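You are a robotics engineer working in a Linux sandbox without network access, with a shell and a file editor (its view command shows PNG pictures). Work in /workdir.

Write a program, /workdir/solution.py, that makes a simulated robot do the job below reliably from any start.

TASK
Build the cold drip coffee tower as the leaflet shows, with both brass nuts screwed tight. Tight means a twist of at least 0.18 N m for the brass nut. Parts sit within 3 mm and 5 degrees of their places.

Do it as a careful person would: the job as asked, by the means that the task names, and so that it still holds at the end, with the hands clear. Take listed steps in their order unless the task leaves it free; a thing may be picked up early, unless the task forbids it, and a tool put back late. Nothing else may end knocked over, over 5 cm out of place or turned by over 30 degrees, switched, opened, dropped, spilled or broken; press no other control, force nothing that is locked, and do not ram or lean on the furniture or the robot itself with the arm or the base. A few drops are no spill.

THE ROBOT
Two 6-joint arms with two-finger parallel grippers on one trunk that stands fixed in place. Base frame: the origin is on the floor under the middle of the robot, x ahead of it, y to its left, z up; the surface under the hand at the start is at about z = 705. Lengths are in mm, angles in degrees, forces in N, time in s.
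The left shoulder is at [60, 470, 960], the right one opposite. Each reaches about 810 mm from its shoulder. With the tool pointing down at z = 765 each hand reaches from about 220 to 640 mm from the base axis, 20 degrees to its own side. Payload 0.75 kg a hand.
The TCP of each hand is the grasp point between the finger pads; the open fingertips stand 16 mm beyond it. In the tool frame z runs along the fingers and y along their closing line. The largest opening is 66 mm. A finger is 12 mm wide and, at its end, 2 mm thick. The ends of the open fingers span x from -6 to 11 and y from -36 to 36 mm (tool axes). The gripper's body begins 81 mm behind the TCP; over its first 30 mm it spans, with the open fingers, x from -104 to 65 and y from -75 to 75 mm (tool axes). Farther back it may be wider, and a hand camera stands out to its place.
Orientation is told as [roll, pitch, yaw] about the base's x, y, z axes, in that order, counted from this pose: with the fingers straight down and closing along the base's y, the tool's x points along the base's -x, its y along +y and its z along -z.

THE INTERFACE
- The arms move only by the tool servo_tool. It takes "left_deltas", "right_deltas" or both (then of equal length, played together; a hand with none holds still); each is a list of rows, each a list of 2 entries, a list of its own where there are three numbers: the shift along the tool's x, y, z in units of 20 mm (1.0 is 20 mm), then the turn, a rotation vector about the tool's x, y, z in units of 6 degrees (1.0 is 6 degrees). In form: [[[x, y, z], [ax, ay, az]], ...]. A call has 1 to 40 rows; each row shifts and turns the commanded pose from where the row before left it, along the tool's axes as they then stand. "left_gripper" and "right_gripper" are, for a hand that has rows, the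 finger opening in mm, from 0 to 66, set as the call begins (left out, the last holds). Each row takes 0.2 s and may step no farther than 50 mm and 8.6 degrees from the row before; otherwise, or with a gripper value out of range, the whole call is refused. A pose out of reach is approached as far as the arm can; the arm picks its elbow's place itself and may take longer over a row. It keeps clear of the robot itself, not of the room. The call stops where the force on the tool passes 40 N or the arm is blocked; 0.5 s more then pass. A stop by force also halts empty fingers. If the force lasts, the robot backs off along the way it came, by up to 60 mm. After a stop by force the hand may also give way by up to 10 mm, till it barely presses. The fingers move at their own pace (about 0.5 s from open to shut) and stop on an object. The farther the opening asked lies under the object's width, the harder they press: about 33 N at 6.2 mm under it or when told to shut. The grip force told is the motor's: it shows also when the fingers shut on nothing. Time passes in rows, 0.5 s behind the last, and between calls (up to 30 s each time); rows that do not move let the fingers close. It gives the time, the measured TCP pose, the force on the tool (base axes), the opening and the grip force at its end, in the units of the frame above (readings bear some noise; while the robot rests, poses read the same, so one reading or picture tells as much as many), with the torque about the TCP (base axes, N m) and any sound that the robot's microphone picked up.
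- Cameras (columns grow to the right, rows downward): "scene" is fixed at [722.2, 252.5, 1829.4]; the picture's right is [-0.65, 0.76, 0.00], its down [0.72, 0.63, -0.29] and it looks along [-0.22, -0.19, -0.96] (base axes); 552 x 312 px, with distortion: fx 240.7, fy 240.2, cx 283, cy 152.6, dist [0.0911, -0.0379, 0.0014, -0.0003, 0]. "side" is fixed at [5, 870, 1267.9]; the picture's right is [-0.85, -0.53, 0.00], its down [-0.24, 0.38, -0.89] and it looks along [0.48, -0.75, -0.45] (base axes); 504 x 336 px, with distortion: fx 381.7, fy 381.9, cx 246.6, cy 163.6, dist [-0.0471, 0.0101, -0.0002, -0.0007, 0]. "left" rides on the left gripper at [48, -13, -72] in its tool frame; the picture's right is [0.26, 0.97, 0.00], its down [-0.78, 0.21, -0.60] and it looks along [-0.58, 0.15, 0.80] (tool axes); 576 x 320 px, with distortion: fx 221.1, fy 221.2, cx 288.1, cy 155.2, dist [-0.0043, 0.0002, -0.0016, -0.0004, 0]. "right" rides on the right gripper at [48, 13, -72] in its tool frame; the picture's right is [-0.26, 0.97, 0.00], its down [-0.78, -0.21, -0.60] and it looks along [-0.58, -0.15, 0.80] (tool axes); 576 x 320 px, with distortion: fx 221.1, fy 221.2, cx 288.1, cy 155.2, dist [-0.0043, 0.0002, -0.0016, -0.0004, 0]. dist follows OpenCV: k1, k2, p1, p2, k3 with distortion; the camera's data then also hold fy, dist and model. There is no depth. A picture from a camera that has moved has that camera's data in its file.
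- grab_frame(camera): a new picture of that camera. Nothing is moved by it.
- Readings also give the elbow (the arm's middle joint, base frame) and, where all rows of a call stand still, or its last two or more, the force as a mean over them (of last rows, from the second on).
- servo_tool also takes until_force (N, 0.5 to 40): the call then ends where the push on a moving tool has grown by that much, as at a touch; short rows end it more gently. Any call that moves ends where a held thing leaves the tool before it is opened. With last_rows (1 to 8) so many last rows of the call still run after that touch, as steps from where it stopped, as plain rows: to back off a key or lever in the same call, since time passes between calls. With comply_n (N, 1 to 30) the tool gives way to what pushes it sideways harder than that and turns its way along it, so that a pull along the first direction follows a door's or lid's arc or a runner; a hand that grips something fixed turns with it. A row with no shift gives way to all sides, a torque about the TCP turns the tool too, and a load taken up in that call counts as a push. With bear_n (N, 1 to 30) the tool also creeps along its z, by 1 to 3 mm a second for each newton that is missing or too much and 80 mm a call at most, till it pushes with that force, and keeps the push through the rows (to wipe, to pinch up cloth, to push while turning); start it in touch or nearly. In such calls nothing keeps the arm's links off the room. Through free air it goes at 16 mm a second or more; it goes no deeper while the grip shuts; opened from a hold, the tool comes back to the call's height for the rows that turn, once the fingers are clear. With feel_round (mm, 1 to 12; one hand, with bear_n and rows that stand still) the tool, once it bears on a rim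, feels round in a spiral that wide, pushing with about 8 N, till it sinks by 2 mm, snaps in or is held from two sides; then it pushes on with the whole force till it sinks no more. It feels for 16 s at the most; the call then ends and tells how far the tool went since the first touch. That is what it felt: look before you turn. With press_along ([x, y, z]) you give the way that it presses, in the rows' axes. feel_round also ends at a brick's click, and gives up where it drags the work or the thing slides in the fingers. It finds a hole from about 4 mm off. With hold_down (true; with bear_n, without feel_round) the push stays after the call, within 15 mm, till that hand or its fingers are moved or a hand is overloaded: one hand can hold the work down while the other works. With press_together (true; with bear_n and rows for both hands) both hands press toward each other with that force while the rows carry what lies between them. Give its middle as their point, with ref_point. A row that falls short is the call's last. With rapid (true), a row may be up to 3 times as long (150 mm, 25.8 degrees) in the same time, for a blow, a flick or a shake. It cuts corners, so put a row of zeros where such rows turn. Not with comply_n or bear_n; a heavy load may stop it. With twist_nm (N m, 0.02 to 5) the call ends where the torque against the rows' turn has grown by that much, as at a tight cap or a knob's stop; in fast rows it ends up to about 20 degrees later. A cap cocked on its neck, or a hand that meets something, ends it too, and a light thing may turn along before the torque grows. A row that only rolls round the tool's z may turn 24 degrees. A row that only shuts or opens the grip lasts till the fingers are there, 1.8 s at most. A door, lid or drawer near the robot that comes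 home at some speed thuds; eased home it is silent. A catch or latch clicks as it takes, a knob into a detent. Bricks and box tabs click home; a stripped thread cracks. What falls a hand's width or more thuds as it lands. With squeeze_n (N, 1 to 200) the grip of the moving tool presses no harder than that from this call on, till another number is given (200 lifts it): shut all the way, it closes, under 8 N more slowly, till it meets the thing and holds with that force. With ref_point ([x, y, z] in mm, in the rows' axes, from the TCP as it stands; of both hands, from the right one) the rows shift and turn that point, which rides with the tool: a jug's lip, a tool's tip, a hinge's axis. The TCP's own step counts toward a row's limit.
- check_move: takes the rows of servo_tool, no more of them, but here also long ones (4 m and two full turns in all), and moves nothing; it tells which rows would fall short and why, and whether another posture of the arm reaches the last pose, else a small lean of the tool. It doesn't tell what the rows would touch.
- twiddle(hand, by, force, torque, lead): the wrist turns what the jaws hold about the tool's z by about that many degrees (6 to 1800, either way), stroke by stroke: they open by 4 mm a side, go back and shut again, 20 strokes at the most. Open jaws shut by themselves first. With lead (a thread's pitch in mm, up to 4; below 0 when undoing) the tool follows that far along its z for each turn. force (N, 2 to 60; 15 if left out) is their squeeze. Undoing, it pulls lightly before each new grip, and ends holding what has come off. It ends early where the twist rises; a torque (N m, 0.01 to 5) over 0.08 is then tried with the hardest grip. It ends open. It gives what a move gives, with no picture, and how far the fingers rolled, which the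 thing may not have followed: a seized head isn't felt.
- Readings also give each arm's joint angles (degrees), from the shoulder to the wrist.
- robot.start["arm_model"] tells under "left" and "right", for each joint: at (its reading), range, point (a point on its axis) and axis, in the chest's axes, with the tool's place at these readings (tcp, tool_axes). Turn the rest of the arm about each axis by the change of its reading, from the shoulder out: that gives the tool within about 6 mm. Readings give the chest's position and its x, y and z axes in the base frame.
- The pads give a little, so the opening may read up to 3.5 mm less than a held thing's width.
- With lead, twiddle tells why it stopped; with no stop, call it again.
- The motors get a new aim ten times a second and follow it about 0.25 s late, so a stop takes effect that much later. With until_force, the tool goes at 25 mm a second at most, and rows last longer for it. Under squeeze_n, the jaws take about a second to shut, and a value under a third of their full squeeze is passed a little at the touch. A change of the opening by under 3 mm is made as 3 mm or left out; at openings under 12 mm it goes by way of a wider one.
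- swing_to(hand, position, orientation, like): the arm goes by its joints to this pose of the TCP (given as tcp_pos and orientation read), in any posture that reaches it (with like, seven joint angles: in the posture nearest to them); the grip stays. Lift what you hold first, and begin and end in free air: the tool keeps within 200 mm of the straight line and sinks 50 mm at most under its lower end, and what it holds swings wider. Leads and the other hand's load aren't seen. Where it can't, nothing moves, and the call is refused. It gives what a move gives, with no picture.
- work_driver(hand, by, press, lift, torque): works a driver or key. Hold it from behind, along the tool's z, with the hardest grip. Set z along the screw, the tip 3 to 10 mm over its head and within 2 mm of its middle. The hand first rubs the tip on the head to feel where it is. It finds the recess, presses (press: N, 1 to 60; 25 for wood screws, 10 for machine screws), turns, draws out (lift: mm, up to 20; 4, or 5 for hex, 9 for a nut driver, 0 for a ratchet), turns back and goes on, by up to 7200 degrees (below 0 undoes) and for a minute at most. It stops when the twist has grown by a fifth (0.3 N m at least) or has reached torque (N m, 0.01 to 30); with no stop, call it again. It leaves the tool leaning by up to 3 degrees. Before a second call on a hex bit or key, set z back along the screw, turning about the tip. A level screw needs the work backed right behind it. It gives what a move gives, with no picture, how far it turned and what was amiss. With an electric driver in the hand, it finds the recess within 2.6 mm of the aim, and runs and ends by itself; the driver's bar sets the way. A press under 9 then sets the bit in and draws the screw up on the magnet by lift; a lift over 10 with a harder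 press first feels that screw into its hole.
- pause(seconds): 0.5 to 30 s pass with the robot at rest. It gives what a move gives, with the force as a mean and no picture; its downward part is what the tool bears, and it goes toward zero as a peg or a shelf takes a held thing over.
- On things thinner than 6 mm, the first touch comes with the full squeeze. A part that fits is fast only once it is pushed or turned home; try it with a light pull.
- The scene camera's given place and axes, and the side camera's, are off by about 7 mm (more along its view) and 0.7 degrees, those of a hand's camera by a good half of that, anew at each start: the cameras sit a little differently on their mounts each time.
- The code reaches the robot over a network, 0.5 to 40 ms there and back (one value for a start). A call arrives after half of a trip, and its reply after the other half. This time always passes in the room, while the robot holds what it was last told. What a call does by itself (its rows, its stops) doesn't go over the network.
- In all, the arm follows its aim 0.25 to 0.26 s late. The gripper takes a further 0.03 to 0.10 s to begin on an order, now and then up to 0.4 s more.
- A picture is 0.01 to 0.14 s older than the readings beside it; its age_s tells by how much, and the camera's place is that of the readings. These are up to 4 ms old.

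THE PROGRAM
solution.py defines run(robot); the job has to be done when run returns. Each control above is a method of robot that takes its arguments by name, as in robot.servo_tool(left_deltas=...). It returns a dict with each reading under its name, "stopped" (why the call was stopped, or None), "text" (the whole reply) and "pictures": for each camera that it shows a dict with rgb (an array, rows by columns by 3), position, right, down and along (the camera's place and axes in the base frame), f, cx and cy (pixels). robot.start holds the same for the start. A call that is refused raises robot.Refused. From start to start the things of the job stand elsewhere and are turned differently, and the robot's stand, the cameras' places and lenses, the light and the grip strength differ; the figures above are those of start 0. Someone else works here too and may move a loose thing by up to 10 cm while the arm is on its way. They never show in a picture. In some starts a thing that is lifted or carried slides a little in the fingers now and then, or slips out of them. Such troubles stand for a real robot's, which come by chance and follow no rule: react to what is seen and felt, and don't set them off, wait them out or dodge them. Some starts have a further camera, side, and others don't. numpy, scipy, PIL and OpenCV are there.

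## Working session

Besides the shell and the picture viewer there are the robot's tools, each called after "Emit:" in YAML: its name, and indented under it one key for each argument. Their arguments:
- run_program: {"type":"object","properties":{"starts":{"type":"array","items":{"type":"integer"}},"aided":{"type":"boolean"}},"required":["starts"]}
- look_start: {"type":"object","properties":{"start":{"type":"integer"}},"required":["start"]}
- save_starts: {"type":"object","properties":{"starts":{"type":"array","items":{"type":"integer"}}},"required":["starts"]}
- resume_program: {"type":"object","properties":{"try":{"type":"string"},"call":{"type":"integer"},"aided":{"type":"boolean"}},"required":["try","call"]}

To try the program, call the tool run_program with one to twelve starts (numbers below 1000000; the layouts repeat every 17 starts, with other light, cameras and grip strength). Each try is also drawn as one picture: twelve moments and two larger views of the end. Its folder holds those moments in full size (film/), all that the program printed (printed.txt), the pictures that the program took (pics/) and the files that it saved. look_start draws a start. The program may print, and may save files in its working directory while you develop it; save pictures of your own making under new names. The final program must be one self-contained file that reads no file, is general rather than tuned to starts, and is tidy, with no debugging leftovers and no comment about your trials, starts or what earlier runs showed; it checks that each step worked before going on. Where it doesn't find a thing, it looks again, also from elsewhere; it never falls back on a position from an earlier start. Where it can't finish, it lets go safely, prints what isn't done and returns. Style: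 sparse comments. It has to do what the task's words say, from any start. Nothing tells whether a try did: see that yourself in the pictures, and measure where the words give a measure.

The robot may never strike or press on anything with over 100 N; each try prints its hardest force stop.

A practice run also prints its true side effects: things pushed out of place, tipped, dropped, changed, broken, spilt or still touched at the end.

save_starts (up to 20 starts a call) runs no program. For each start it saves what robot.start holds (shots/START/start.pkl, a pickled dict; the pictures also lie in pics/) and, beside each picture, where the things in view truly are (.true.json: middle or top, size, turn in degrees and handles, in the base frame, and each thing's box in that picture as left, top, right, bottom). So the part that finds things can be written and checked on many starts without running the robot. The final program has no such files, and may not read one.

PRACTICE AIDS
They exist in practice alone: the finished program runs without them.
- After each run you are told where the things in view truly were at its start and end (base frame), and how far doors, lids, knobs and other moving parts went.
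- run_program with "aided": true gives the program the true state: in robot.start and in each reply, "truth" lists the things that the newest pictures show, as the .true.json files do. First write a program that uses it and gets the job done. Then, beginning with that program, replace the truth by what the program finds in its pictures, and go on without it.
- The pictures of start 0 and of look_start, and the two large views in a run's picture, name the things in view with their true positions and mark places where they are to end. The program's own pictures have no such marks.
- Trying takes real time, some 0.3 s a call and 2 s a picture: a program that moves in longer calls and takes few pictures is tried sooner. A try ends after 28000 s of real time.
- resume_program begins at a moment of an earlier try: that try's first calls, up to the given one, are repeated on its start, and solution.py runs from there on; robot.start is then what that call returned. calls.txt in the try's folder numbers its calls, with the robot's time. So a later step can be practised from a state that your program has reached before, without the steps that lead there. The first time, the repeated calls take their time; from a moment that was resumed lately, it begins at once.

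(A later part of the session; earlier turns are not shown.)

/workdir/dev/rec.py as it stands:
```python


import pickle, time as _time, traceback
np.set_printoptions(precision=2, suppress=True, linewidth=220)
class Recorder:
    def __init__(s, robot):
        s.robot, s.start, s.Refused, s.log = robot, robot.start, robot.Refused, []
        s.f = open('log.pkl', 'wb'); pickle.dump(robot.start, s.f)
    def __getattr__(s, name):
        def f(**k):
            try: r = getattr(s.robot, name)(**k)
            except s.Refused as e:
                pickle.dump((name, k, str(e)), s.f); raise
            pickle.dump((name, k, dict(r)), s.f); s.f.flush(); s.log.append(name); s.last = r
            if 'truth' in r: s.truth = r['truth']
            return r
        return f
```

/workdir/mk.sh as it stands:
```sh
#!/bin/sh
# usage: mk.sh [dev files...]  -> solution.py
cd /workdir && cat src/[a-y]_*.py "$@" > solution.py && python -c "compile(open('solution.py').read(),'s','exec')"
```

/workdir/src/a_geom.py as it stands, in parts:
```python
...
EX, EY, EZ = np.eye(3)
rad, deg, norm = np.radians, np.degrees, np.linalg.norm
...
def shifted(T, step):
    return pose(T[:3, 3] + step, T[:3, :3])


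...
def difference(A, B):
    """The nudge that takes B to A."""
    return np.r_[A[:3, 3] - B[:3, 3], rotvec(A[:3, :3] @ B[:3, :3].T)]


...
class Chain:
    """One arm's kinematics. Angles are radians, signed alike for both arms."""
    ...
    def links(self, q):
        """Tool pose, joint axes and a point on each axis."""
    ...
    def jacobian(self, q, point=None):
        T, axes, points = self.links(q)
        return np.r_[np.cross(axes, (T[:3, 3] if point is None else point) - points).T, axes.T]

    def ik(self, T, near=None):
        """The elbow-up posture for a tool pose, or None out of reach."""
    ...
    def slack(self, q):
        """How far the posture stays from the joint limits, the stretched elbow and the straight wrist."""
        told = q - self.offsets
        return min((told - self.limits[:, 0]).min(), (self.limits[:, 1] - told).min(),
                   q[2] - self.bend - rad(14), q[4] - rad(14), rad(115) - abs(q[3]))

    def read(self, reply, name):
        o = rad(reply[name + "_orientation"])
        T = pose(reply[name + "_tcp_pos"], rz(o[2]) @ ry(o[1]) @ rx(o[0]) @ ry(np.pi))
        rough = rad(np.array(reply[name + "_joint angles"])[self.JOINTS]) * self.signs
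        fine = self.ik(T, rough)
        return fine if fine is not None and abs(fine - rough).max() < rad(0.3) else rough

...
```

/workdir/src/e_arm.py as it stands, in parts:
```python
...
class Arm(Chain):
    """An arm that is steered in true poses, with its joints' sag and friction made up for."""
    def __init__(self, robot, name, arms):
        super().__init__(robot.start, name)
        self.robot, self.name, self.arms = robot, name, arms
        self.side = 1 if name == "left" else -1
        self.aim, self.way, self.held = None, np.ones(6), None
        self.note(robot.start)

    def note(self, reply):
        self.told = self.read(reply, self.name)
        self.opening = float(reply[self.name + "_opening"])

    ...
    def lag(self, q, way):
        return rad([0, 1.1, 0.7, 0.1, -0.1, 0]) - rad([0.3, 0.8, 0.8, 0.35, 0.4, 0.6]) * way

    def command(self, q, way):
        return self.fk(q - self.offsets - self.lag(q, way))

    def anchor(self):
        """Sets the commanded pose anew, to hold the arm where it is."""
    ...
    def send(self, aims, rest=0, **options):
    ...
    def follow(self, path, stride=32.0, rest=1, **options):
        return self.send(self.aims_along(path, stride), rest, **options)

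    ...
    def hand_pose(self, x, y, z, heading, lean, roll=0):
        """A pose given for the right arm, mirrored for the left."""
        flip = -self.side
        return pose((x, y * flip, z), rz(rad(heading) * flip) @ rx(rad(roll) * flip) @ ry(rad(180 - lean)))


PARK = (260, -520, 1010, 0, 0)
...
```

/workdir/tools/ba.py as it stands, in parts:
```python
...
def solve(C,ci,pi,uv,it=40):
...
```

View /workdir/v/a.png

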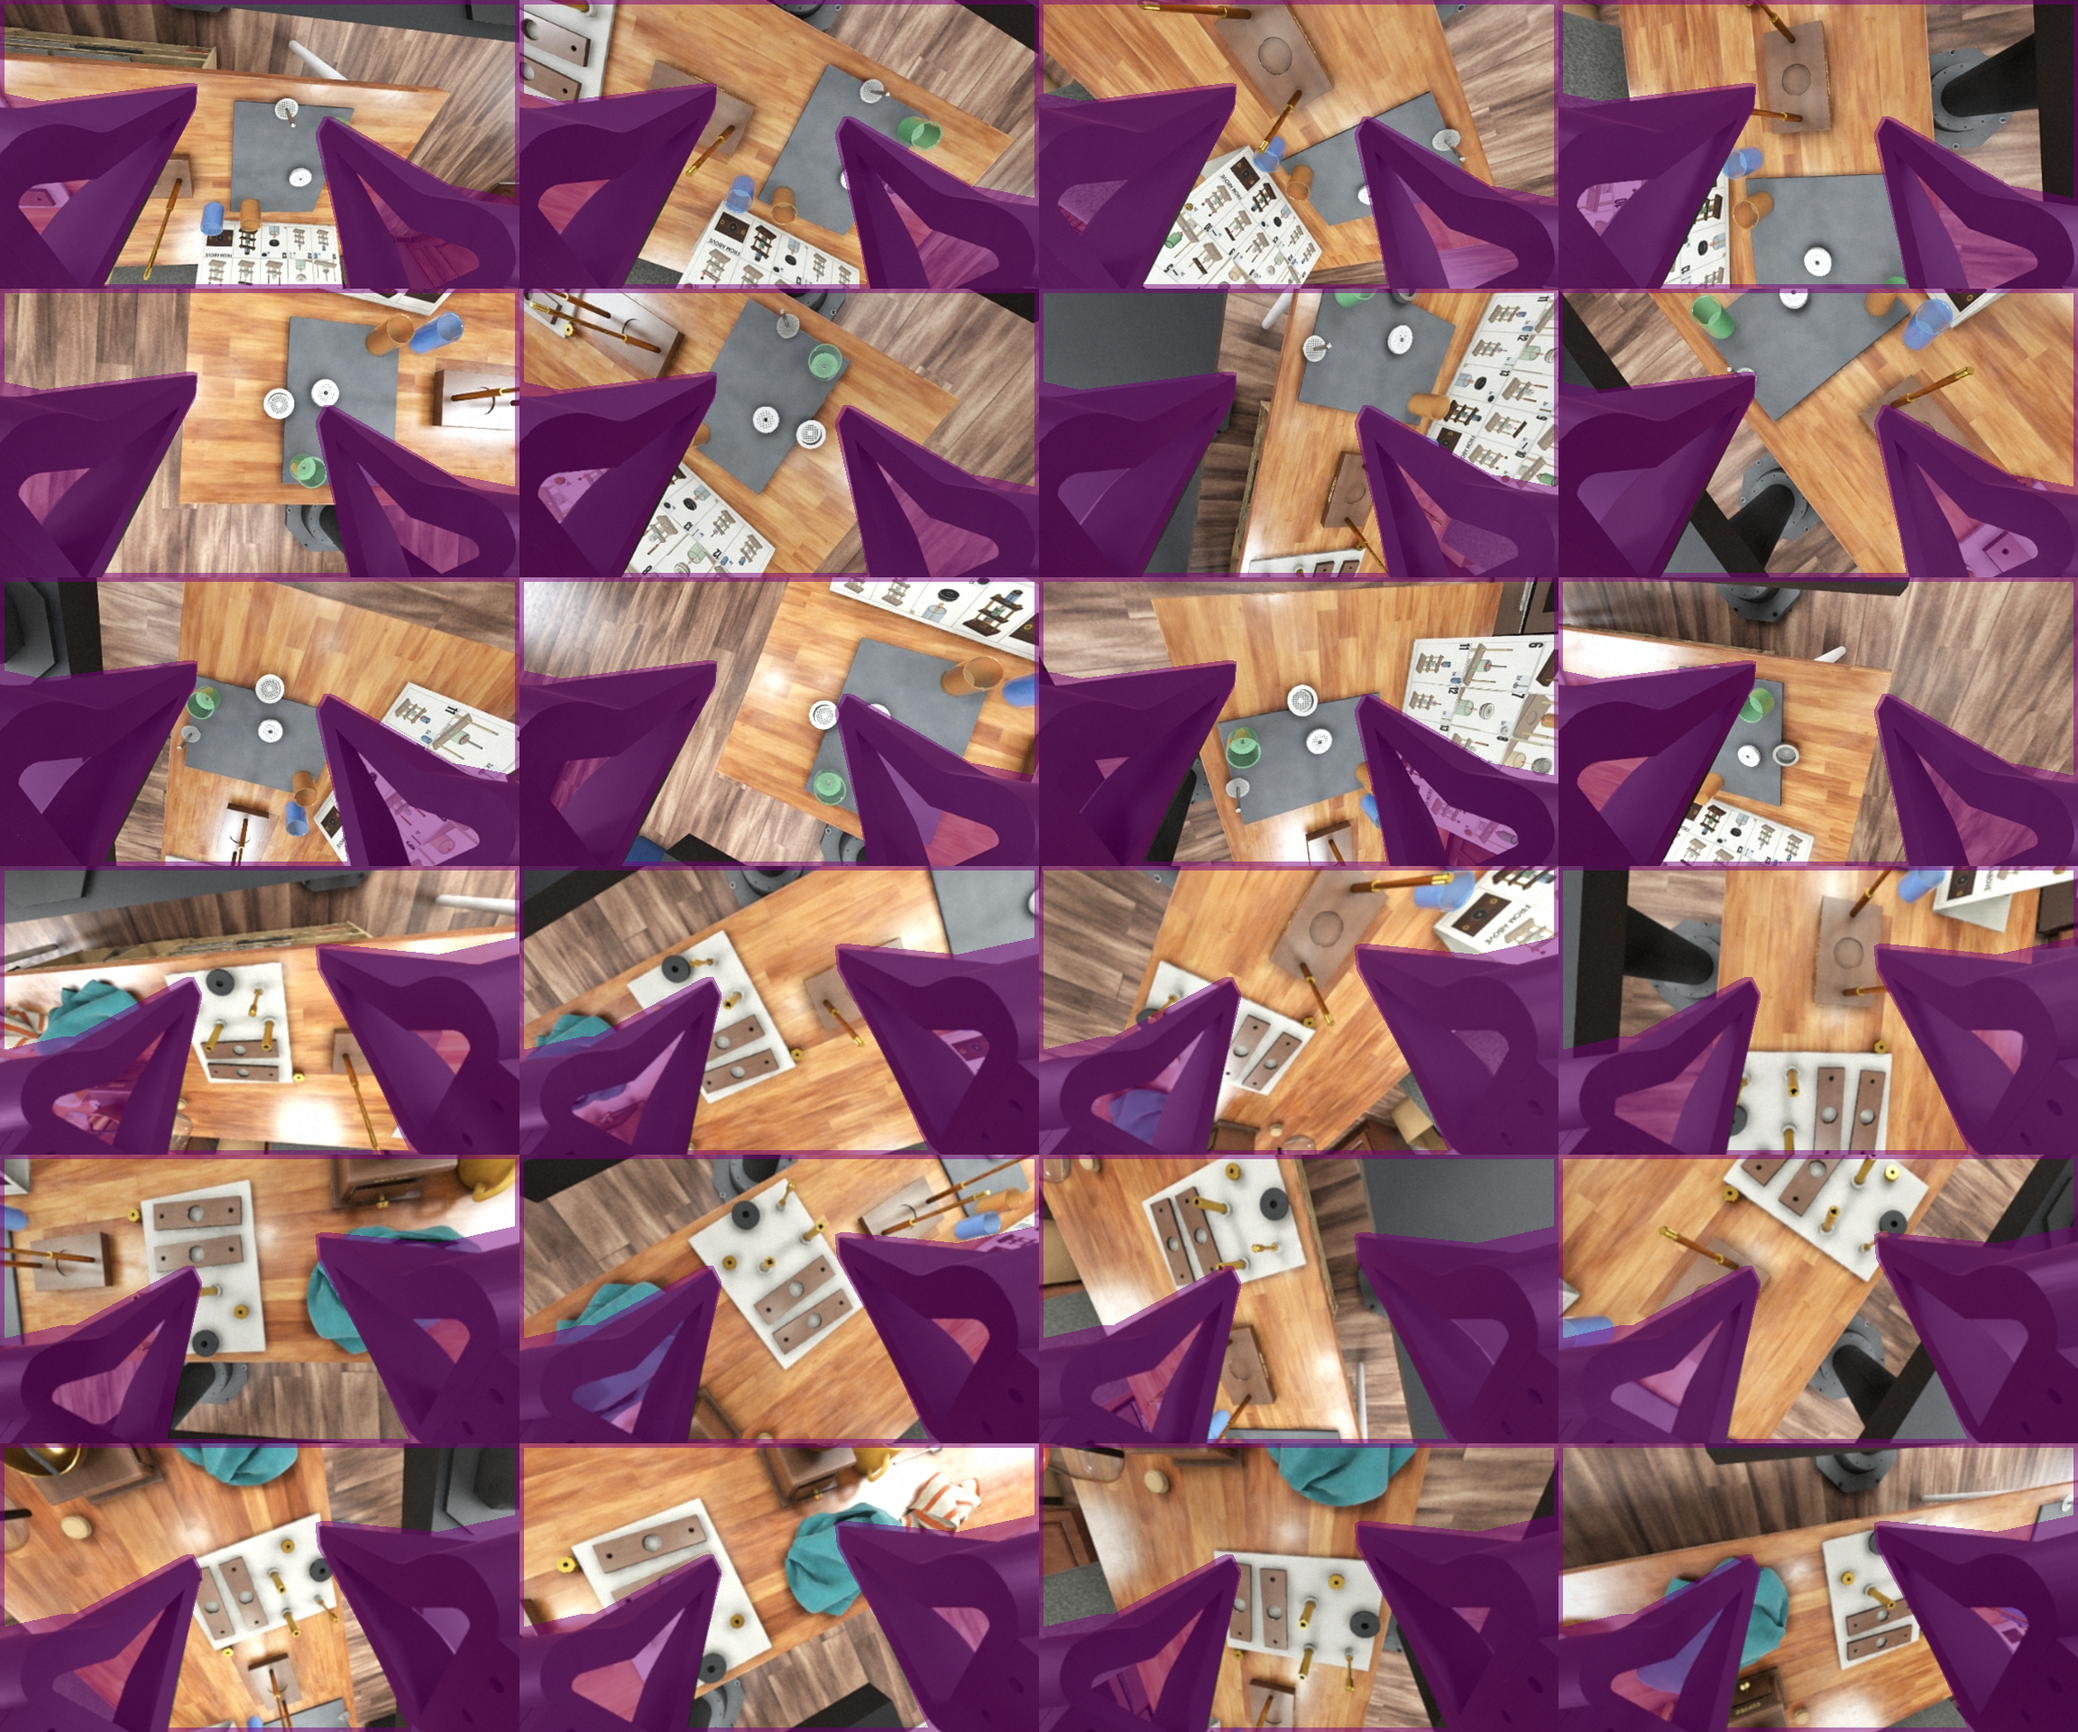

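```bash
cd /workdir && cat > /tmp/t.py <<'E'
exec(open('/workdir/tools/load.py').read())
S=pickle.load(open('shots/0/start.pkl','rb'));c=Chain(S,'right')
def load(q):
    T,A,P=c.links(q);com=[(P[1]+P[2])/2,(P[2]+P[4])/2,(P[5]+T[:3,3])/2];m=[.8,.9,1.1]
    return np.array([sum(m[k]*np.cross(com[k]-P[j],[0,0,-9.81])@A[j]/1000 for k in range(3) if k>=(0,0,1,2,2,2)[j]) for j in range(6)])
R=[]
for s in range(6):
    for n,q0,q,qc,way in pickle.load(open(f'runs/012_start{s}/fr.pkl','rb')):
        if qc is not None:R.append((s,n=='left',deg(q-q0),deg(q-qc),way,load(q)))
for j in range(6):
  for w in(1,-1):
    sel=[r for r in R if r[2][j]*w>1.5 and r[4][j]==w];e=np.array([r[3][j] for r in sel]);g=np.array([r[5][j] for r in sel]);mv=np.array([min(abs(r[2][j]),20) for r in sel]);A=np.c_[g*0+1,g]
    x=np.linalg.lstsq(A,e,rcond=None)[0];res=e-A@x;grp=np.array([r[0]*2+r[1] for r in sel])
    print(j,w,len(e),'mean %.2f sd %.2f'%(e.mean(),e.std()),'fit',x,'res %.2f'%res.std(),'g',g.min().round(1),g.max().round(1),'grp',np.array([res[grp==k].mean() for k in range(12)]),'corr mv %.2f'%np.corrcoef(res,mv)[0,1])
E
python /tmp/t.py
```

```text
0 1 84 mean -0.25 sd 0.22 fit [-0.25  0.  ] res 0.22 g 0.0 0.0 grp [-0.05 -0.03  0.12  0.14 -0.02  0.02 -0.18 -0.06  0.01 -0.13  0.02  0.13] corr mv -0.06
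0 -1 84 mean 0.31 sd 0.23 fit [0.31 0.  ] res 0.23 g 0.0 0.0 grp [ 0.14 -0.   -0.04 -0.01  0.07 -0.02 -0.05  0.13 -0.12  0.12 -0.18  0.02] corr mv 0.12
1 1 69 mean 0.42 sd 0.41 fit [-0.23  0.08] res 0.37 g 4.8 10.4 grp [ 0.39 -0.12  0.15 -0.11 -0.26  0.02 -0.18 -0.1   0.03 -0.04  0.22 -0.06] corr mv -0.15
1 -1 98 mean 1.09 sd 0.41 fit [0.21 0.18] res 0.18 g 2.2 8.1 grp [ 0.15 -0.06  0.09  0.06 -0.07 -0.02 -0.02 -0.01 -0.06 -0.02 -0.04  0.  ] corr mv 0.18
2 1 101 mean 0.14 sd 0.25 fit [-0.24  0.08] res 0.25 g 4.0 4.9 grp [-0.23  0.11 -0.1  -0.12  0.17  0.09 -0.02 -0.04  0.16  0.13  0.01 -0.11] corr mv 0.07
2 -1 64 mean 0.90 sd 0.65 fit [ 1.98 -0.25] res 0.65 g 4.1 4.7 grp [-0.87  0.27 -0.45 -0.06  0.63  0.03  0.49  0.17 -0.06  0.01 -0.43  0.18] corr mv -0.01
3 1 72 mean -0.22 sd 0.20 fit [-0.16  0.39] res 0.16 g -0.6 0.3 grp [ 0.1   0.   -0.   -0.02 -0.07 -0.1  -0.05  0.03 -0.   -0.02  0.19 -0.05] corr mv 0.16
3 -1 72 mean 0.21 sd 0.22 fit [0.13 0.5 ] res 0.17 g -0.3 0.6 grp [ 0.12  0.02  0.03 -0.04 -0.04 -0.13 -0.08  0.02  0.04  0.14 -0.07 -0.01] corr mv 0.07
4 1 68 mean -0.06 sd 0.30 fit [0.02 0.47] res 0.28 g -0.4 0.2 grp [ 0.25 -0.09  0.14 -0.02 -0.23 -0.04 -0.11 -0.03  0.01 -0.15  0.12  0.16] corr mv -0.03
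4 -1 96 mean 0.12 sd 0.26 fit [0.1  0.25] res 0.25 g -0.4 0.5 grp [ 0.17  0.1   0.07  0.06 -0.22 -0.1   0.05  0.04 -0.16 -0.01 -0.04  0.03] corr mv -0.11
5 1 78 mean -0.31 sd 0.24 fit [-0.31  0.  ] res 0.24 g -0.0 0.0 grp [ 0.04 -0.09  0.03  0.05  0.03  0.06  0.03 -0.1  -0.04 -0.18  0.1  -0.04] corr mv -0.06
5 -1 78 mean 0.31 sd 0.27 fit [ 0.31 -0.  ] res 0.27 g -0.0 0.0 grp [-0.07 -0.05  0.02  0.08 -0.01 -0.    0.01 -0.01 -0.02  0.07 -0.12  0.04] corr mv 0.20
```

```bash
cd /workdir && python - <<'E'
s=open('src/e_arm.py').read()
s=s.replace("""        return rad([0, 1.1, 0.7, 0.1, -0.1, 0]) - rad([0.3, 0.8, 0.8, 0.35, 0.4, 0.6]) * way
""","""        \"\"\"How far the joints stay from their command when they last moved that way.\"\"\"
        load = self.load(q)
        friction = rad([0.33, 0.3, 0.6, 0.3, 0.3, 0.5] + abs(load) * [0, 0.06, 0.04, 0, 0, 0])
        learnt = self.learnt[0] * (1 - way) / 2 + self.learnt[1] * (1 + way) / 2
        return rad(load * [0, 0.125, 0.13, 0.45, 0.4, 0]) - friction * way + learnt

    def load(self, q):
        T, axes, points = self.links(q)
        masses = [(0.8, points[1:3].mean(0), 2), (0.9, points[2:4].mean(0), 3), (1.1, (points[5] + T[:3, 3]) / 2, 5)]
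        return sum(m * 0.00981 * (np.cross(EZ, at - points) * axes).sum(1) * (np.arange(6) < n) for m, at, n in masses)

    def creep(self, q, way):
        \"\"\"Backs off and comes to a posture from one side, so that friction acts alike each time.\"\"\"
        back = self.lag(q, way) - self.lag(q, -way) - rad([0.4, 0.5, 0.5, 0.8, 0.8, 1.2]) * way
        self.way = way
        reply = self.send([self.command(q + back * share, way) for share in (1, 1, 0.55, 0.33, 0.15, 0)], 1)
        miss = self.q - q
        if not reply["stopped"] and abs(miss).max() < rad(1.5):
            self.learnt[(way > 0).astype(int), np.arange(6)] += 0.85 * miss
        return reply
""")
s=s.replace("""        self.note(robot.start)
""","""        self.learnt = np.zeros((2, 6))
        self.note(robot.start)
""")
open('src/e_arm.py','w').write(s)
E
cat > dev/q2.py <<'E'
def run(robot):
    robot=Recorder(robot);arms=[];arms+=[Arm(robot,n,arms) for n in('left','right')]
    FR=[];rng=np.random.default_rng(0)
    print(arms[0].load(arms[0].q))
    for a in arms:
        a.anchor();T=a.T
        if T[2,3]<1010: a.follow([a.ik(shifted(T,[0,0,1010-T[2,3]]))])
        a.follow([a.ik(a.hand_pose(*PARK))])
    for a in arms:
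        for s in[(260,-400,870,0,0),(380,-330,880,20,10),(500,-330,870,15,30),(300,-200,890,60,0),(340,-60,1020,40,25),(350,-20,1000,10,45),(360,-90,990,50,0),(450,-450,880,90,0)]:
            T=a.hand_pose(*s);q=a.ik(T)
            if q is None or a.slack(q)<0: print('skip',s);continue
            a.follow([a.ik(shifted(a.T,[0,0,max(0,990-a.T[2,3])])),a.ik(shifted(T,[0,0,max(0,990-T[2,3])])),q]);o=[difference(a.T,T)[:3]]
            rate=np.linalg.solve(a.jacobian(q),np.r_[-EZ,0,0,0]);way=np.where(rate>-1e-5,1.,-1.)
            for k in range(3):
                a.creep(q,way);d=difference(a.T,T);o.append(np.r_[d[:3],deg(norm(d[3:]))]);FR.append((a.name,a.q,a.ik(a.aim,a.q),way,a.load(q)))
            print(a.name,s,way,*o);o=[]
            for k in (1,2,3):
                a.send([a.command(a.ik(shifted(T,[0,0,-z])),way) for z in (8*k-4,8*k)],1);d=difference(a.T,shifted(T,[0,0,-8*k]));o.append(np.r_[d[:3],deg(norm(d[3:]))])
            print('     down',*o)
            a.creep(q,-way);FR.append((a.name,a.q,a.ik(a.aim,a.q),-way,a.load(q)))
        a.follow([a.ik(shifted(a.T,[0,0,120])),a.ik(a.hand_pose(*PARK))]);print(deg(a.learnt))
    pickle.dump(FR,open('fr.pkl','wb'))
E
./mk.sh dev/rec.py dev/q2.py; python - <<'E'
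exec(open('/workdir/tools/load.py').read())
class R: start=pickle.load(open('/workdir/shots/0/start.pkl','rb'))
a=Arm(R,'right',[]);print(a.load(a.q),deg(a.lag(a.q,np.ones(6))),deg(a.lag(a.q,-np.ones(6))))
E
```

```text
[ 0.    7.51  4.54  0.   -0.02  0.  ] [-0.33  0.19 -0.19 -0.3  -0.31 -0.5 ] [0.33 1.69 1.37 0.3  0.29 0.5 ]
```

Emit:
run_program:
  starts: [0,5]
  aided: true

```text
start 0: the program ran to its end; ended at 247 s after 135 calls; force stops 0; side effects: none; picture: runs/013_start0/film.png
truly, at the start (base frame, mm): amber jar middle [630.0, 236.0, 745.0], turned -84.0 degrees; jar strainer middle [486.0, 442.0, 719.0], turned 34.0 degrees; grounds cup middle [365.0, 391.0, 746.0], turned 162.0 degrees; stemmed filter middle [335.0, 285.0, 747.0], turned -166.0 degrees; drip spreader middle [513.0, 351.0, 721.0], turned 73.0 degrees; water tank middle [642.0, 139.0, 742.0], turned 143.0 degrees; needle valve middle [348.0, -260.0, 764.0], turned -88.0 degrees; tank lid middle [329.0, -336.0, 721.0], turned 145.0 degrees; tower shelf middle [594.0, -335.0, 719.0], turned -93.0 degrees; brass sleeve middle [433.0, -248.0, 756.0], turned -88.0 degrees; tower shelf middle [513.0, -330.0, 719.0], turned -88.0 degrees; brass sleeve middle [436.0, -363.0, 756.0], turned -88.0 degrees; brass nut middle [611.0, -189.0, 713.0], turned -128.0 degrees; brass nut middle [392.0, -417.0, 722.0], turned 147.0 degrees; glassware board middle [497.0, 305.0, 709.0], turned -90.0 degrees; drip tower base middle [522.0, -10.0, 817.0], turned -90.0 degrees
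truly, at the end (base frame, mm): amber jar middle [630.0, 236.0, 745.0], turned -84.0 degrees; jar strainer middle [486.0, 442.0, 719.0], turned 34.0 degrees; grounds cup middle [365.0, 391.0, 746.0], turned 162.0 degrees; stemmed filter middle [335.0, 285.0, 747.0], turned -166.0 degrees; drip spreader middle [513.0, 351.0, 721.0], turned 73.0 degrees; water tank middle [642.0, 139.0, 742.0], turned 143.0 degrees; needle valve middle [348.0, -260.0, 764.0], turned -88.0 degrees; tank lid middle [329.0, -336.0, 721.0], turned 145.0 degrees; tower shelf middle [594.0, -335.0, 719.0], turned -93.0 degrees; brass sleeve middle [433.0, -248.0, 756.0], turned -88.0 degrees; tower shelf middle [513.0, -330.0, 719.0], turned -88.0 degrees; brass sleeve middle [436.0, -363.0, 756.0], turned -88.0 degrees; brass nut middle [611.0, -189.0, 713.0], turned -128.0 degrees; brass nut middle [392.0, -417.0, 722.0], turned 147.0 degrees; teal gym shorts middle [420.0, -683.0, 740.0], its own corners (two of the hem, then the upper outer ends) [[469.0, -694.0, 706.0], [464.0, -577.0, 706.0], [353.0, -564.0, 710.0], [330.0, -712.0, 707.0]], the middle of its top edge [399.0, -606.0, 706.0], 18% lying open; tower parts board middle [475.0, -331.0, 719.0], turned -88.0 degrees
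  0.42] [2.3  2.   0.5  0.55]
left (360, -90, 990, 50, 0) [ 1.  1.  1.  1. -1.  1.] [-0.2 -1.  -0.6] [-0.6   0.7  -1.5   0.54] [ 0.4 -0.8  1.4  0.3] [ 0.2  0.1 -0.9  0.2]
     down [-0.1   0.4   0.3   0.22] [-0.3   0.9   1.2   0.22] [-0.1   0.8   0.9   0.22]
left (450, -450, 880, 90, 0) [ 1.  1.  1.  1. -1.  1.] [-2.  -0.4  1.3] [-2.8   0.4   1.5   0.22] [-0.2  -1.8   0.6   0.24] [-1.9   0.8  -2.    0.46]
     down [1.7  0.9  1.1  0.49] [1.1  0.6  1.7  0.49] [1.5  0.7  1.9  0.49]
[[-0.22 -0.38 -0.53 -0.22 -0.01 -0.6 ]
 [-0.11 -0.14  0.68  0.25  0.6  -0.02]]
right (260, -400, 870, 0, 0) [ 1.  1.  1.  1. -1.  1.] [-2.4 -1.5 -2.6] [-1.9   0.4  -0.9   0.52] [-1.6  -0.4  -2.    0.36] [ 0.4   0.   -0.3   0.17]
     down [ 0.8   0.9  -0.1   0.17] [1.   1.   0.1  0.17] [0.9  1.1  0.5  0.17]
right (380, -330, 880, 20, 10) [ 1.  1.  1. -1. -1.  1.] [0.3 1.6 1.9] [0.1  0.2  0.9  0.32] [ 0.3  -0.9  -1.2   0.32] [ 0.7 -0.4  0.8  0.1]
     down [0.   0.2  0.5  0.14] [-0.1   1.5   0.6   0.22] [0.1  1.5  0.9  0.22]
right (500, -330, 870, 15, 30) [ 1.  1.  1. -1. -1.  1.] [-0.3 -1.6  0.7] [-0.7   1.4   0.1   0.17] [ 1.1   0.1  -0.7   0.14] [-1.  -0.2  0.7  0. ]
     down [-0.1  0.4 -0.5  0.1] [-0.   0.5 -0.7  0. ] [-0.7  0.4 -0.6  0. ]
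right (300, -200, 890, 60, 0) [ 1.  1.  1.  1. -1.  1.] [ 1.4 -0.3  0.4] [ 1.8  -0.    0.2   0.85] [ 0.1  -0.2   0.3   0.22] [-0.3   0.1   0.4   0.14]
     down [-0.6  -0.3  -0.2   0.14] [-1.9   0.3  -0.5   0.41] [-1.9   0.1  -0.8   0.41]
right (340, -60, 1020, 40, 25) [ 1.  1.  1. -1. -1.  1.] [3.7 1.4 0.4] [ 1.2  -1.4  -1.6   0.32] [0.1  0.   1.1  0.23] [-0.4  -0.5  -0.7   0.27]
     down [-0.5   1.8   1.4   0.28] [-1.1   1.3   1.4   0.54] [-1.5   2.1   0.5   0.73]
right (350, -20, 1000, 10, 45) [ 1.  1.  1. -1. -1.  1.] [0.  0.1 1.3] [ 1.5   0.5  -1.1   0.14] [-0.8  -0.6   1.2   0.28] [-0.9   0.5  -0.3   0.38]
     down [-1.    0.5   0.4   0.38] [-1.    0.5   1.1   0.34] [-1.    0.8   2.2   0.25]
right (360, -90, 990, 50, 0) [ 1.  1.  1.  1. -1.  1.] [ 0.3 -0.3  0.5] [-0.2  -0.9   1.3   0.51] [0.1  0.4  0.   0.14] [-0.3   0.9   0.4   0.14]
     down [-1.5   1.2  -0.8   0.28] [-0.9   1.7   0.1   0.28] [-1.2   1.4  -1.3   0.36]
right (450, -450, 880, 90, 0) [ 1.  1.  1.  1. -1.  1.] [-0.1  0.2  0.5] [ 0.2  -0.9   0.4   0.17] [ 1.2   0.7  -0.9   0.22] [-0.3  -0.2   0.3   0.35]
     down [-0.1   0.    0.6   0.24] [-1.   -0.2   0.5   0.24] [-0.1   0.   -0.3   0.17]
[[-0.08 -0.03 -0.59 -0.22 -0.37 -0.24]
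 [-0.06  0.15  0.35  0.41  0.47  0.15]]

start 5: the program ran to its end; ended at 250 s after 135 calls; force stops 0; side effects: none; picture: runs/013_start5/film.png
truly, at the start (base frame, mm): amber jar middle [469.0, 237.0, 745.0], turned -69.0 degrees; jar strainer middle [438.0, 413.0, 722.0], turned 17.0 degrees; grounds cup middle [601.0, 384.0, 746.0], turned 87.0 degrees; stemmed filter middle [497.0, 323.0, 747.0], turned 164.0 degrees; drip spreader middle [289.0, 340.0, 721.0], turned 27.0 degrees; water tank middle [581.0, 123.0, 742.0], turned -6.0 degrees; needle valve middle [322.0, -250.0, 764.0], turned -90.0 degrees; tank lid middle [288.0, -335.0, 721.0], turned -141.0 degrees; tower shelf middle [595.0, -381.0, 719.0], turned 97.0 degrees; brass sleeve middle [407.0, -240.0, 756.0], turned -90.0 degrees; tower shelf middle [485.0, -325.0, 719.0], turned -90.0 degrees; brass sleeve middle [407.0, -355.0, 756.0], turned -90.0 degrees; brass nut middle [316.0, -430.0, 722.0], turned -131.0 degrees; brass nut middle [364.0, -230.0, 722.0], turned 136.0 degrees; tower parts board middle [447.0, -325.0, 719.0], turned -90.0 degrees; drip tower base middle [472.0, -10.0, 817.0], turned -90.0 degrees
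truly, at the end (base frame, mm): amber jar middle [469.0, 237.0, 745.0], turned -69.0 degrees; jar strainer middle [438.0, 413.0, 722.0], turned 17.0 degrees; grounds cup middle [601.0, 384.0, 746.0], turned 87.0 degrees; stemmed filter middle [497.0, 323.0, 747.0], turned 164.0 degrees; drip spreader middle [289.0, 340.0, 721.0], turned 27.0 degrees; water tank middle [581.0, 123.0, 742.0], turned -6.0 degrees; needle valve middle [322.0, -250.0, 764.0], turned -90.0 degrees; tank lid middle [288.0, -335.0, 721.0], turned -141.0 degrees; tower shelf middle [595.0, -381.0, 719.0], turned 97.0 degrees; brass sleeve middle [407.0, -240.0, 756.0], turned -90.0 degrees; tower shelf middle [485.0, -325.0, 719.0], turned -90.0 degrees; brass sleeve middle [407.0, -355.0, 756.0], turned -90.0 degrees; brass nut middle [316.0, -430.0, 722.0], turned -131.0 degrees; brass nut middle [364.0, -230.0, 722.0], turned 136.0 degrees; teal gym shorts middle [370.0, -683.0, 740.0], its own corners (two of the hem, then the upper outer ends) [[419.0, -694.0, 706.0], [414.0, -577.0, 706.0], [303.0, -564.0, 710.0], [280.0, -712.0, 707.0]], the middle of its top edge [349.0, -606.0, 706.0], 18% lying open; tower parts board middle [447.0, -325.0, 719.0], turned -90.0 degrees
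.22] [0.4  0.2  0.9  0.21] [0.2  0.8  1.5  0.14]
left (360, -90, 990, 50, 0) [ 1.  1.  1.  1. -1.  1.] [ 0.9  0.1 -3.2] [-0.5 -0.  -1.   0.3] [ 0.1  -0.3   1.4   0.37] [-0.8   1.8  -0.    0.52]
     down [ 2.3 -1.6  1.3  0.3] [ 2.4 -1.3  0.8  0.3] [ 1.9  -0.5  -0.9   0.24]
left (450, -450, 880, 90, 0) [ 1.  1.  1.  1. -1.  1.] [ 3.7 -0.9 -0.8] [ 2.8  -0.4  -1.4   0.35] [-0.3  -0.3  -1.2   0.32] [0.3  0.9  2.1  0.14]
     down [0.3  0.9  1.6  0.22] [-0.2   0.8   1.3   0.14] [0.6  1.1  0.5  0.22]
[[-0.13 -0.01 -0.64 -0.16 -0.24 -0.22]
 [ 0.23  0.24  0.27  0.01  0.66  0.28]]
right (260, -400, 870, 0, 0) [ 1.  1.  1.  1. -1.  1.] [-1.5  1.1 -2.6] [-1.8 -0.1 -3.8  0.3] [0.8 0.9 1.2 0.3] [-1.8  0.4 -0.6  0.3]
     down [-0.6   1.    0.9   0.32] [-0.4   0.9   1.1   0.32] [0.4  0.5  1.6  0.33]
right (380, -330, 880, 20, 10) [ 1.  1.  1. -1. -1.  1.] [ 1.5 -0.3  1. ] [ 0.2 -1.6 -0.6  0. ] [ 0.8   0.1  -0.5   0.18] [ 0.1  -0.5   1.6   0.36]
     down [0.3  0.1  0.1  0.45] [ 0.1  -0.    0.5   0.45] [-0.    0.2  -0.2   0.45]
right (500, -330, 870, 15, 30) [ 1.  1.  1. -1. -1.  1.] [ 1.2 -2.1 -0.2] [ 0.2  -0.5   0.1   0.36] [0.1 0.6 0.3 0.2] [ 0.2   1.5  -0.9   0.14]
     down [0.2  1.7  1.7  0.28] [-1.25  1.22  1.05  0.43] [-1.2   1.3   0.4   0.45]
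right (300, -200, 890, 60, 0) [ 1.  1.  1.  1. -1.  1.] [ 2.1 -2.   1. ] [ 2.6  -3.   -0.2   0.66] [-0.3   0.5   0.5   0.47] [-0.    0.1  -0.6   0.22]
     down [-0.   -0.1   0.6   0.14] [0.1  0.5  0.7  0.22] [-0.7  -0.7   0.1   0.22]
right (340, -60, 1020, 40, 25) [ 1.  1.  1. -1. -1.  1.] [ 1.  -1.4 -1.8] [ 0.2 -0.8  0.3  0. ] [0.3  0.4  0.5  0.27] [ 0.2  -1.   -1.3   0.51]
     down [0.1  0.5  1.2  0.23] [0.1  0.7  0.5  0.22] [-0.1   0.1   1.2   0.27]
right (350, -20, 1000, 10, 45) [ 1.  1.  1. -1. -1.  1.] [-1.5  0.   2. ] [0.8  0.3  0.5  0.18] [-0.8  -0.5   0.8   0.13] [-0.8  0.7 -0.1  0. ]
     down [-1.2  0.7  0.8  0.1] [-1.    1.1   0.2   0.22] [-0.9   1.5   0.8   0.22]
right (360, -90, 990, 50, 0) [ 1.  1.  1.  1. -1.  1.] [-0.9  0.5  2.2] [-1.   -0.3   0.1   0.22] [ 0.4   0.1  -0.1   0.17] [-0.9   0.4  -0.1   0.25]
     down [-0.8   0.4   1.    0.33] [-1.    0.3   0.4   0.25] [-0.2   1.4   0.2   0.33]
right (450, -450, 880, 90, 0) [ 1.  1.  1.  1. -1.  1.] [ 0.2 -3.8  1.7] [ 1.5  -0.5  -1.2   0.22] [-0.2   1.4   0.4   0.32] [-0.   -1.    0.4   0.17]
     down [-1.2   0.5  -1.2   0.52] [-0.4   0.4  -0.7   0.52] [-0.8   0.4   0.1   0.42]
[[-0.23 -0.02 -0.47 -0.08 -0.77 -0.23]
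 [ 0.04  0.08  0.63  0.21  0.37  0.16]]
```

```bash
cd /workdir && cat runs/013_start0/printed.txt | sed 's/  */ /g; s/\[ /[/g' | head -40
```

```text
[0. 8.15 4.44 -0. -0.02 0. ]
left (260, -400, 870, 0, 0) [1. 1. 1. 1. -1. 1.] [-0.6 0.5 -1.6] [-0.7 1.5 -1.8 0.28] [-1.8 0.8 -0.2 0.24] [-0.3 -0.4 0.6 0.2]
 down [0.5 0.6 -0.3 0.1] [0.7 0.5 -1.4 0.2] [1.3 0.1 -0.8 0.22]
left (380, -330, 880, 20, 10) [1. 1. 1. 1. -1. -1.] [0.7 -1.9 -2.6] [0.2 -1.8 -1.1 0.22] [0. 0.5 0.2 0.22] [-0.3 -1.1 -0.7 0.21]
 down [0.4 0.7 0.7 0.41] [0.3 0.8 1.9 0.51] [-0. 1. 1.3 0.45]
left (500, -330, 870, 15, 30) [1. 1. 1. 1. -1. -1.] [0.4 1.5 0. ] [0.1 1.4 -0.2 0.17] [0.6 0.9 1.2 0.36] [1.1 -0.6 0.9 0.37]
 down [-0.56 -0.26 -0.21 0.57] [-0.99 0.47 0.16 0.51] [-1.3 1.5 -0.4 0.5]
left (300, -200, 890, 60, 0) [1. 1. 1. 1. -1. 1.] [-3.1 -0.3 1.8] [-0.7 0.3 -0.2 0.41] [-0.1 0. -0.1 0.14] [-0.6 0.2 -0.4 0.22]
 down [0.1 -0.3 1.4 0.22] [0.5 -0.3 0.6 0.22] [0.3 0.2 0.2 0.22]
left (340, -60, 1020, 40, 25) [1. 1. 1. 1. -1. -1.] [-1.4 -0.2 0.6] [0.5 -0.5 0.4 0.21] [-0.2 -0.3 -0.9 0.27] [-0.1 0.1 0.2 0.45]
 down [0.1 -0.9 1.3 0.26] [0.7 -0.9 1.6 0.2] [0.5 -0.5 1.3 0.2]
left (350, -20, 1000, 10, 45) [1. 1. 1. 1. -1. -1.] [-0.6 0.6 -1.6] [0.2 -0.8 1.2 0.21] [-0.5 0.2 0.5 0.18] [1.4 -0.3 -0.1 0.3]
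 down [2.1 1.8 0.3 0.41] [2.2 1.8 -0.6 0.42] [2.3 2. 0.5 0.55]
left (360, -90, 990, 50, 0) [1. 1. 1. 1. -1. 1.] [-0.2 -1. -0.6] [-0.6 0.7 -1.5 0.54] [0.4 -0.8 1.4 0.3] [0.2 0.1 -0.9 0.2]
 down [-0.1 0.4 0.3 0.22] [-0.3 0.9 1.2 0.22] [-0.1 0.8 0.9 0.22]
left (450, -450, 880, 90, 0) [1. 1. 1. 1. -1. 1.] [-2. -0.4 1.3] [-2.8 0.4 1.5 0.22] [-0.2 -1.8 0.6 0.24] [-1.9 0.8 -2. 0.46]
 down [1.7 0.9 1.1 0.49] [1.1 0.6 1.7 0.49] [1.5 0.7 1.9 0.49]
[[-0.22 -0.38 -0.53 -0.22 -0.01 -0.6 ]
 [-0.11 -0.14 0.68 0.25 0.6 -0.02]]
right (260, -400, 870, 0, 0) [1. 1. 1. 1. -1. 1.] [-2.4 -1.5 -2.6] [-1.9 0.4 -0.9 0.52] [-1.6 -0.4 -2. 0.36] [0.4 0. -0.3 0.17]
 down [0.8 0.9 -0.1 0.17] [1. 1. 0.1 0.17] [0.9 1.1 0.5 0.17]
right (380, -330, 880, 20, 10) [1. 1. 1. -1. -1. 1.] [0.3 1.6 1.9] [0.1 0.2 0.9 0.32] [0.3 -0.9 -1.2 0.32] [0.7 -0.4 0.8 0.1]
 down [0. 0.2 0.5 0.14] [-0.1 1.5 0.6 0.22] [0.1 1.5 0.9 0.22]
right (500, -330, 870, 15, 30) [1. 1. 1. -1. -1. 1.] [-0.3 -1.6 0.7] [-0.7 1.4 0.1 0.17] [1.1 0.1 -0.7 0.14] [-1. -0.2 0.7 0. ]
 down [-0.1 0.4 -0.5 0.1] [-0. 0.5 -0.7 0. ] [-0.7 0.4 -0.6 0. ]
right (300, -200, 890, 60, 0) [1. 1. 1. 1. -1. 1.] [1.4 -0.3 0.4] [1.8 -0. 0.2 0.85] [0.1 -0.2 0.3 0.22] [-0.3 0.1 0.4 0.14]
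 down [-0.6 -0.3 -0.2 0.14] [-1.9 0.3 -0.5 0.41] [-1.9 0.1 -0.8 0.41]
right (340, -60, 1020, 40, 25) [1. 1. 1. -1. -1. 1.] [3.7 1.4 0.4] [1.2 -1.4 -1.6 0.32] [0.1 0. 1.1 0.23] [-0.4 -0.5 -0.7 0.27]
 down [-0.5 1.8 1.4 0.28] [-1.1 1.3 1.4 0.54] [-1.5 2.1 0.5 0.73]
right (350, -20, 1000, 10, 45) [1. 1. 1. -1. -1. 1.] [0. 0.1 1.3] [1.5 0.5 -1.1 0.14] [-0.8 -0.6 1.2 0.28] [-0.9 0.5 -0.3 0.38]
 down [-1. 0.5 0.4 0.38] [-1. 0.5 1.1 0.34] [-1. 0.8 2.2 0.25]
right (360, -90, 990, 50, 0) [1. 1. 1. 1. -1. 1.] [0.3 -0.3 0.5] [-0.2 -0.9 1.3 0.51] [0.1 0.4 0. 0.14] [-0.3 0.9 0.4 0.14]
 down [-1.5 1.2 -0.8 0.28] [-0.9 1.7 0.1 0.28] [-1.2 1.4 -1.3 0.36]
right (450, -450, 880, 90, 0) [1. 1. 1. 1. -1. 1.] [-0.1 0.2 0.5] [0.2 -0.9 0.4 0.17] [1.2 0.7 -0.9 0.22] [-0.3 -0.2 0.3 0.35]
 down [-0.1 0. 0.6 0.24] [-1. -0.2 0.5 0.24] [-0.1 0. -0.3 0.17]
[[-0.08 -0.03 -0.59 -0.22 -0.37 -0.24]
 [-0.06 0.15 0.35 0.41 0.47 0.15]]
```

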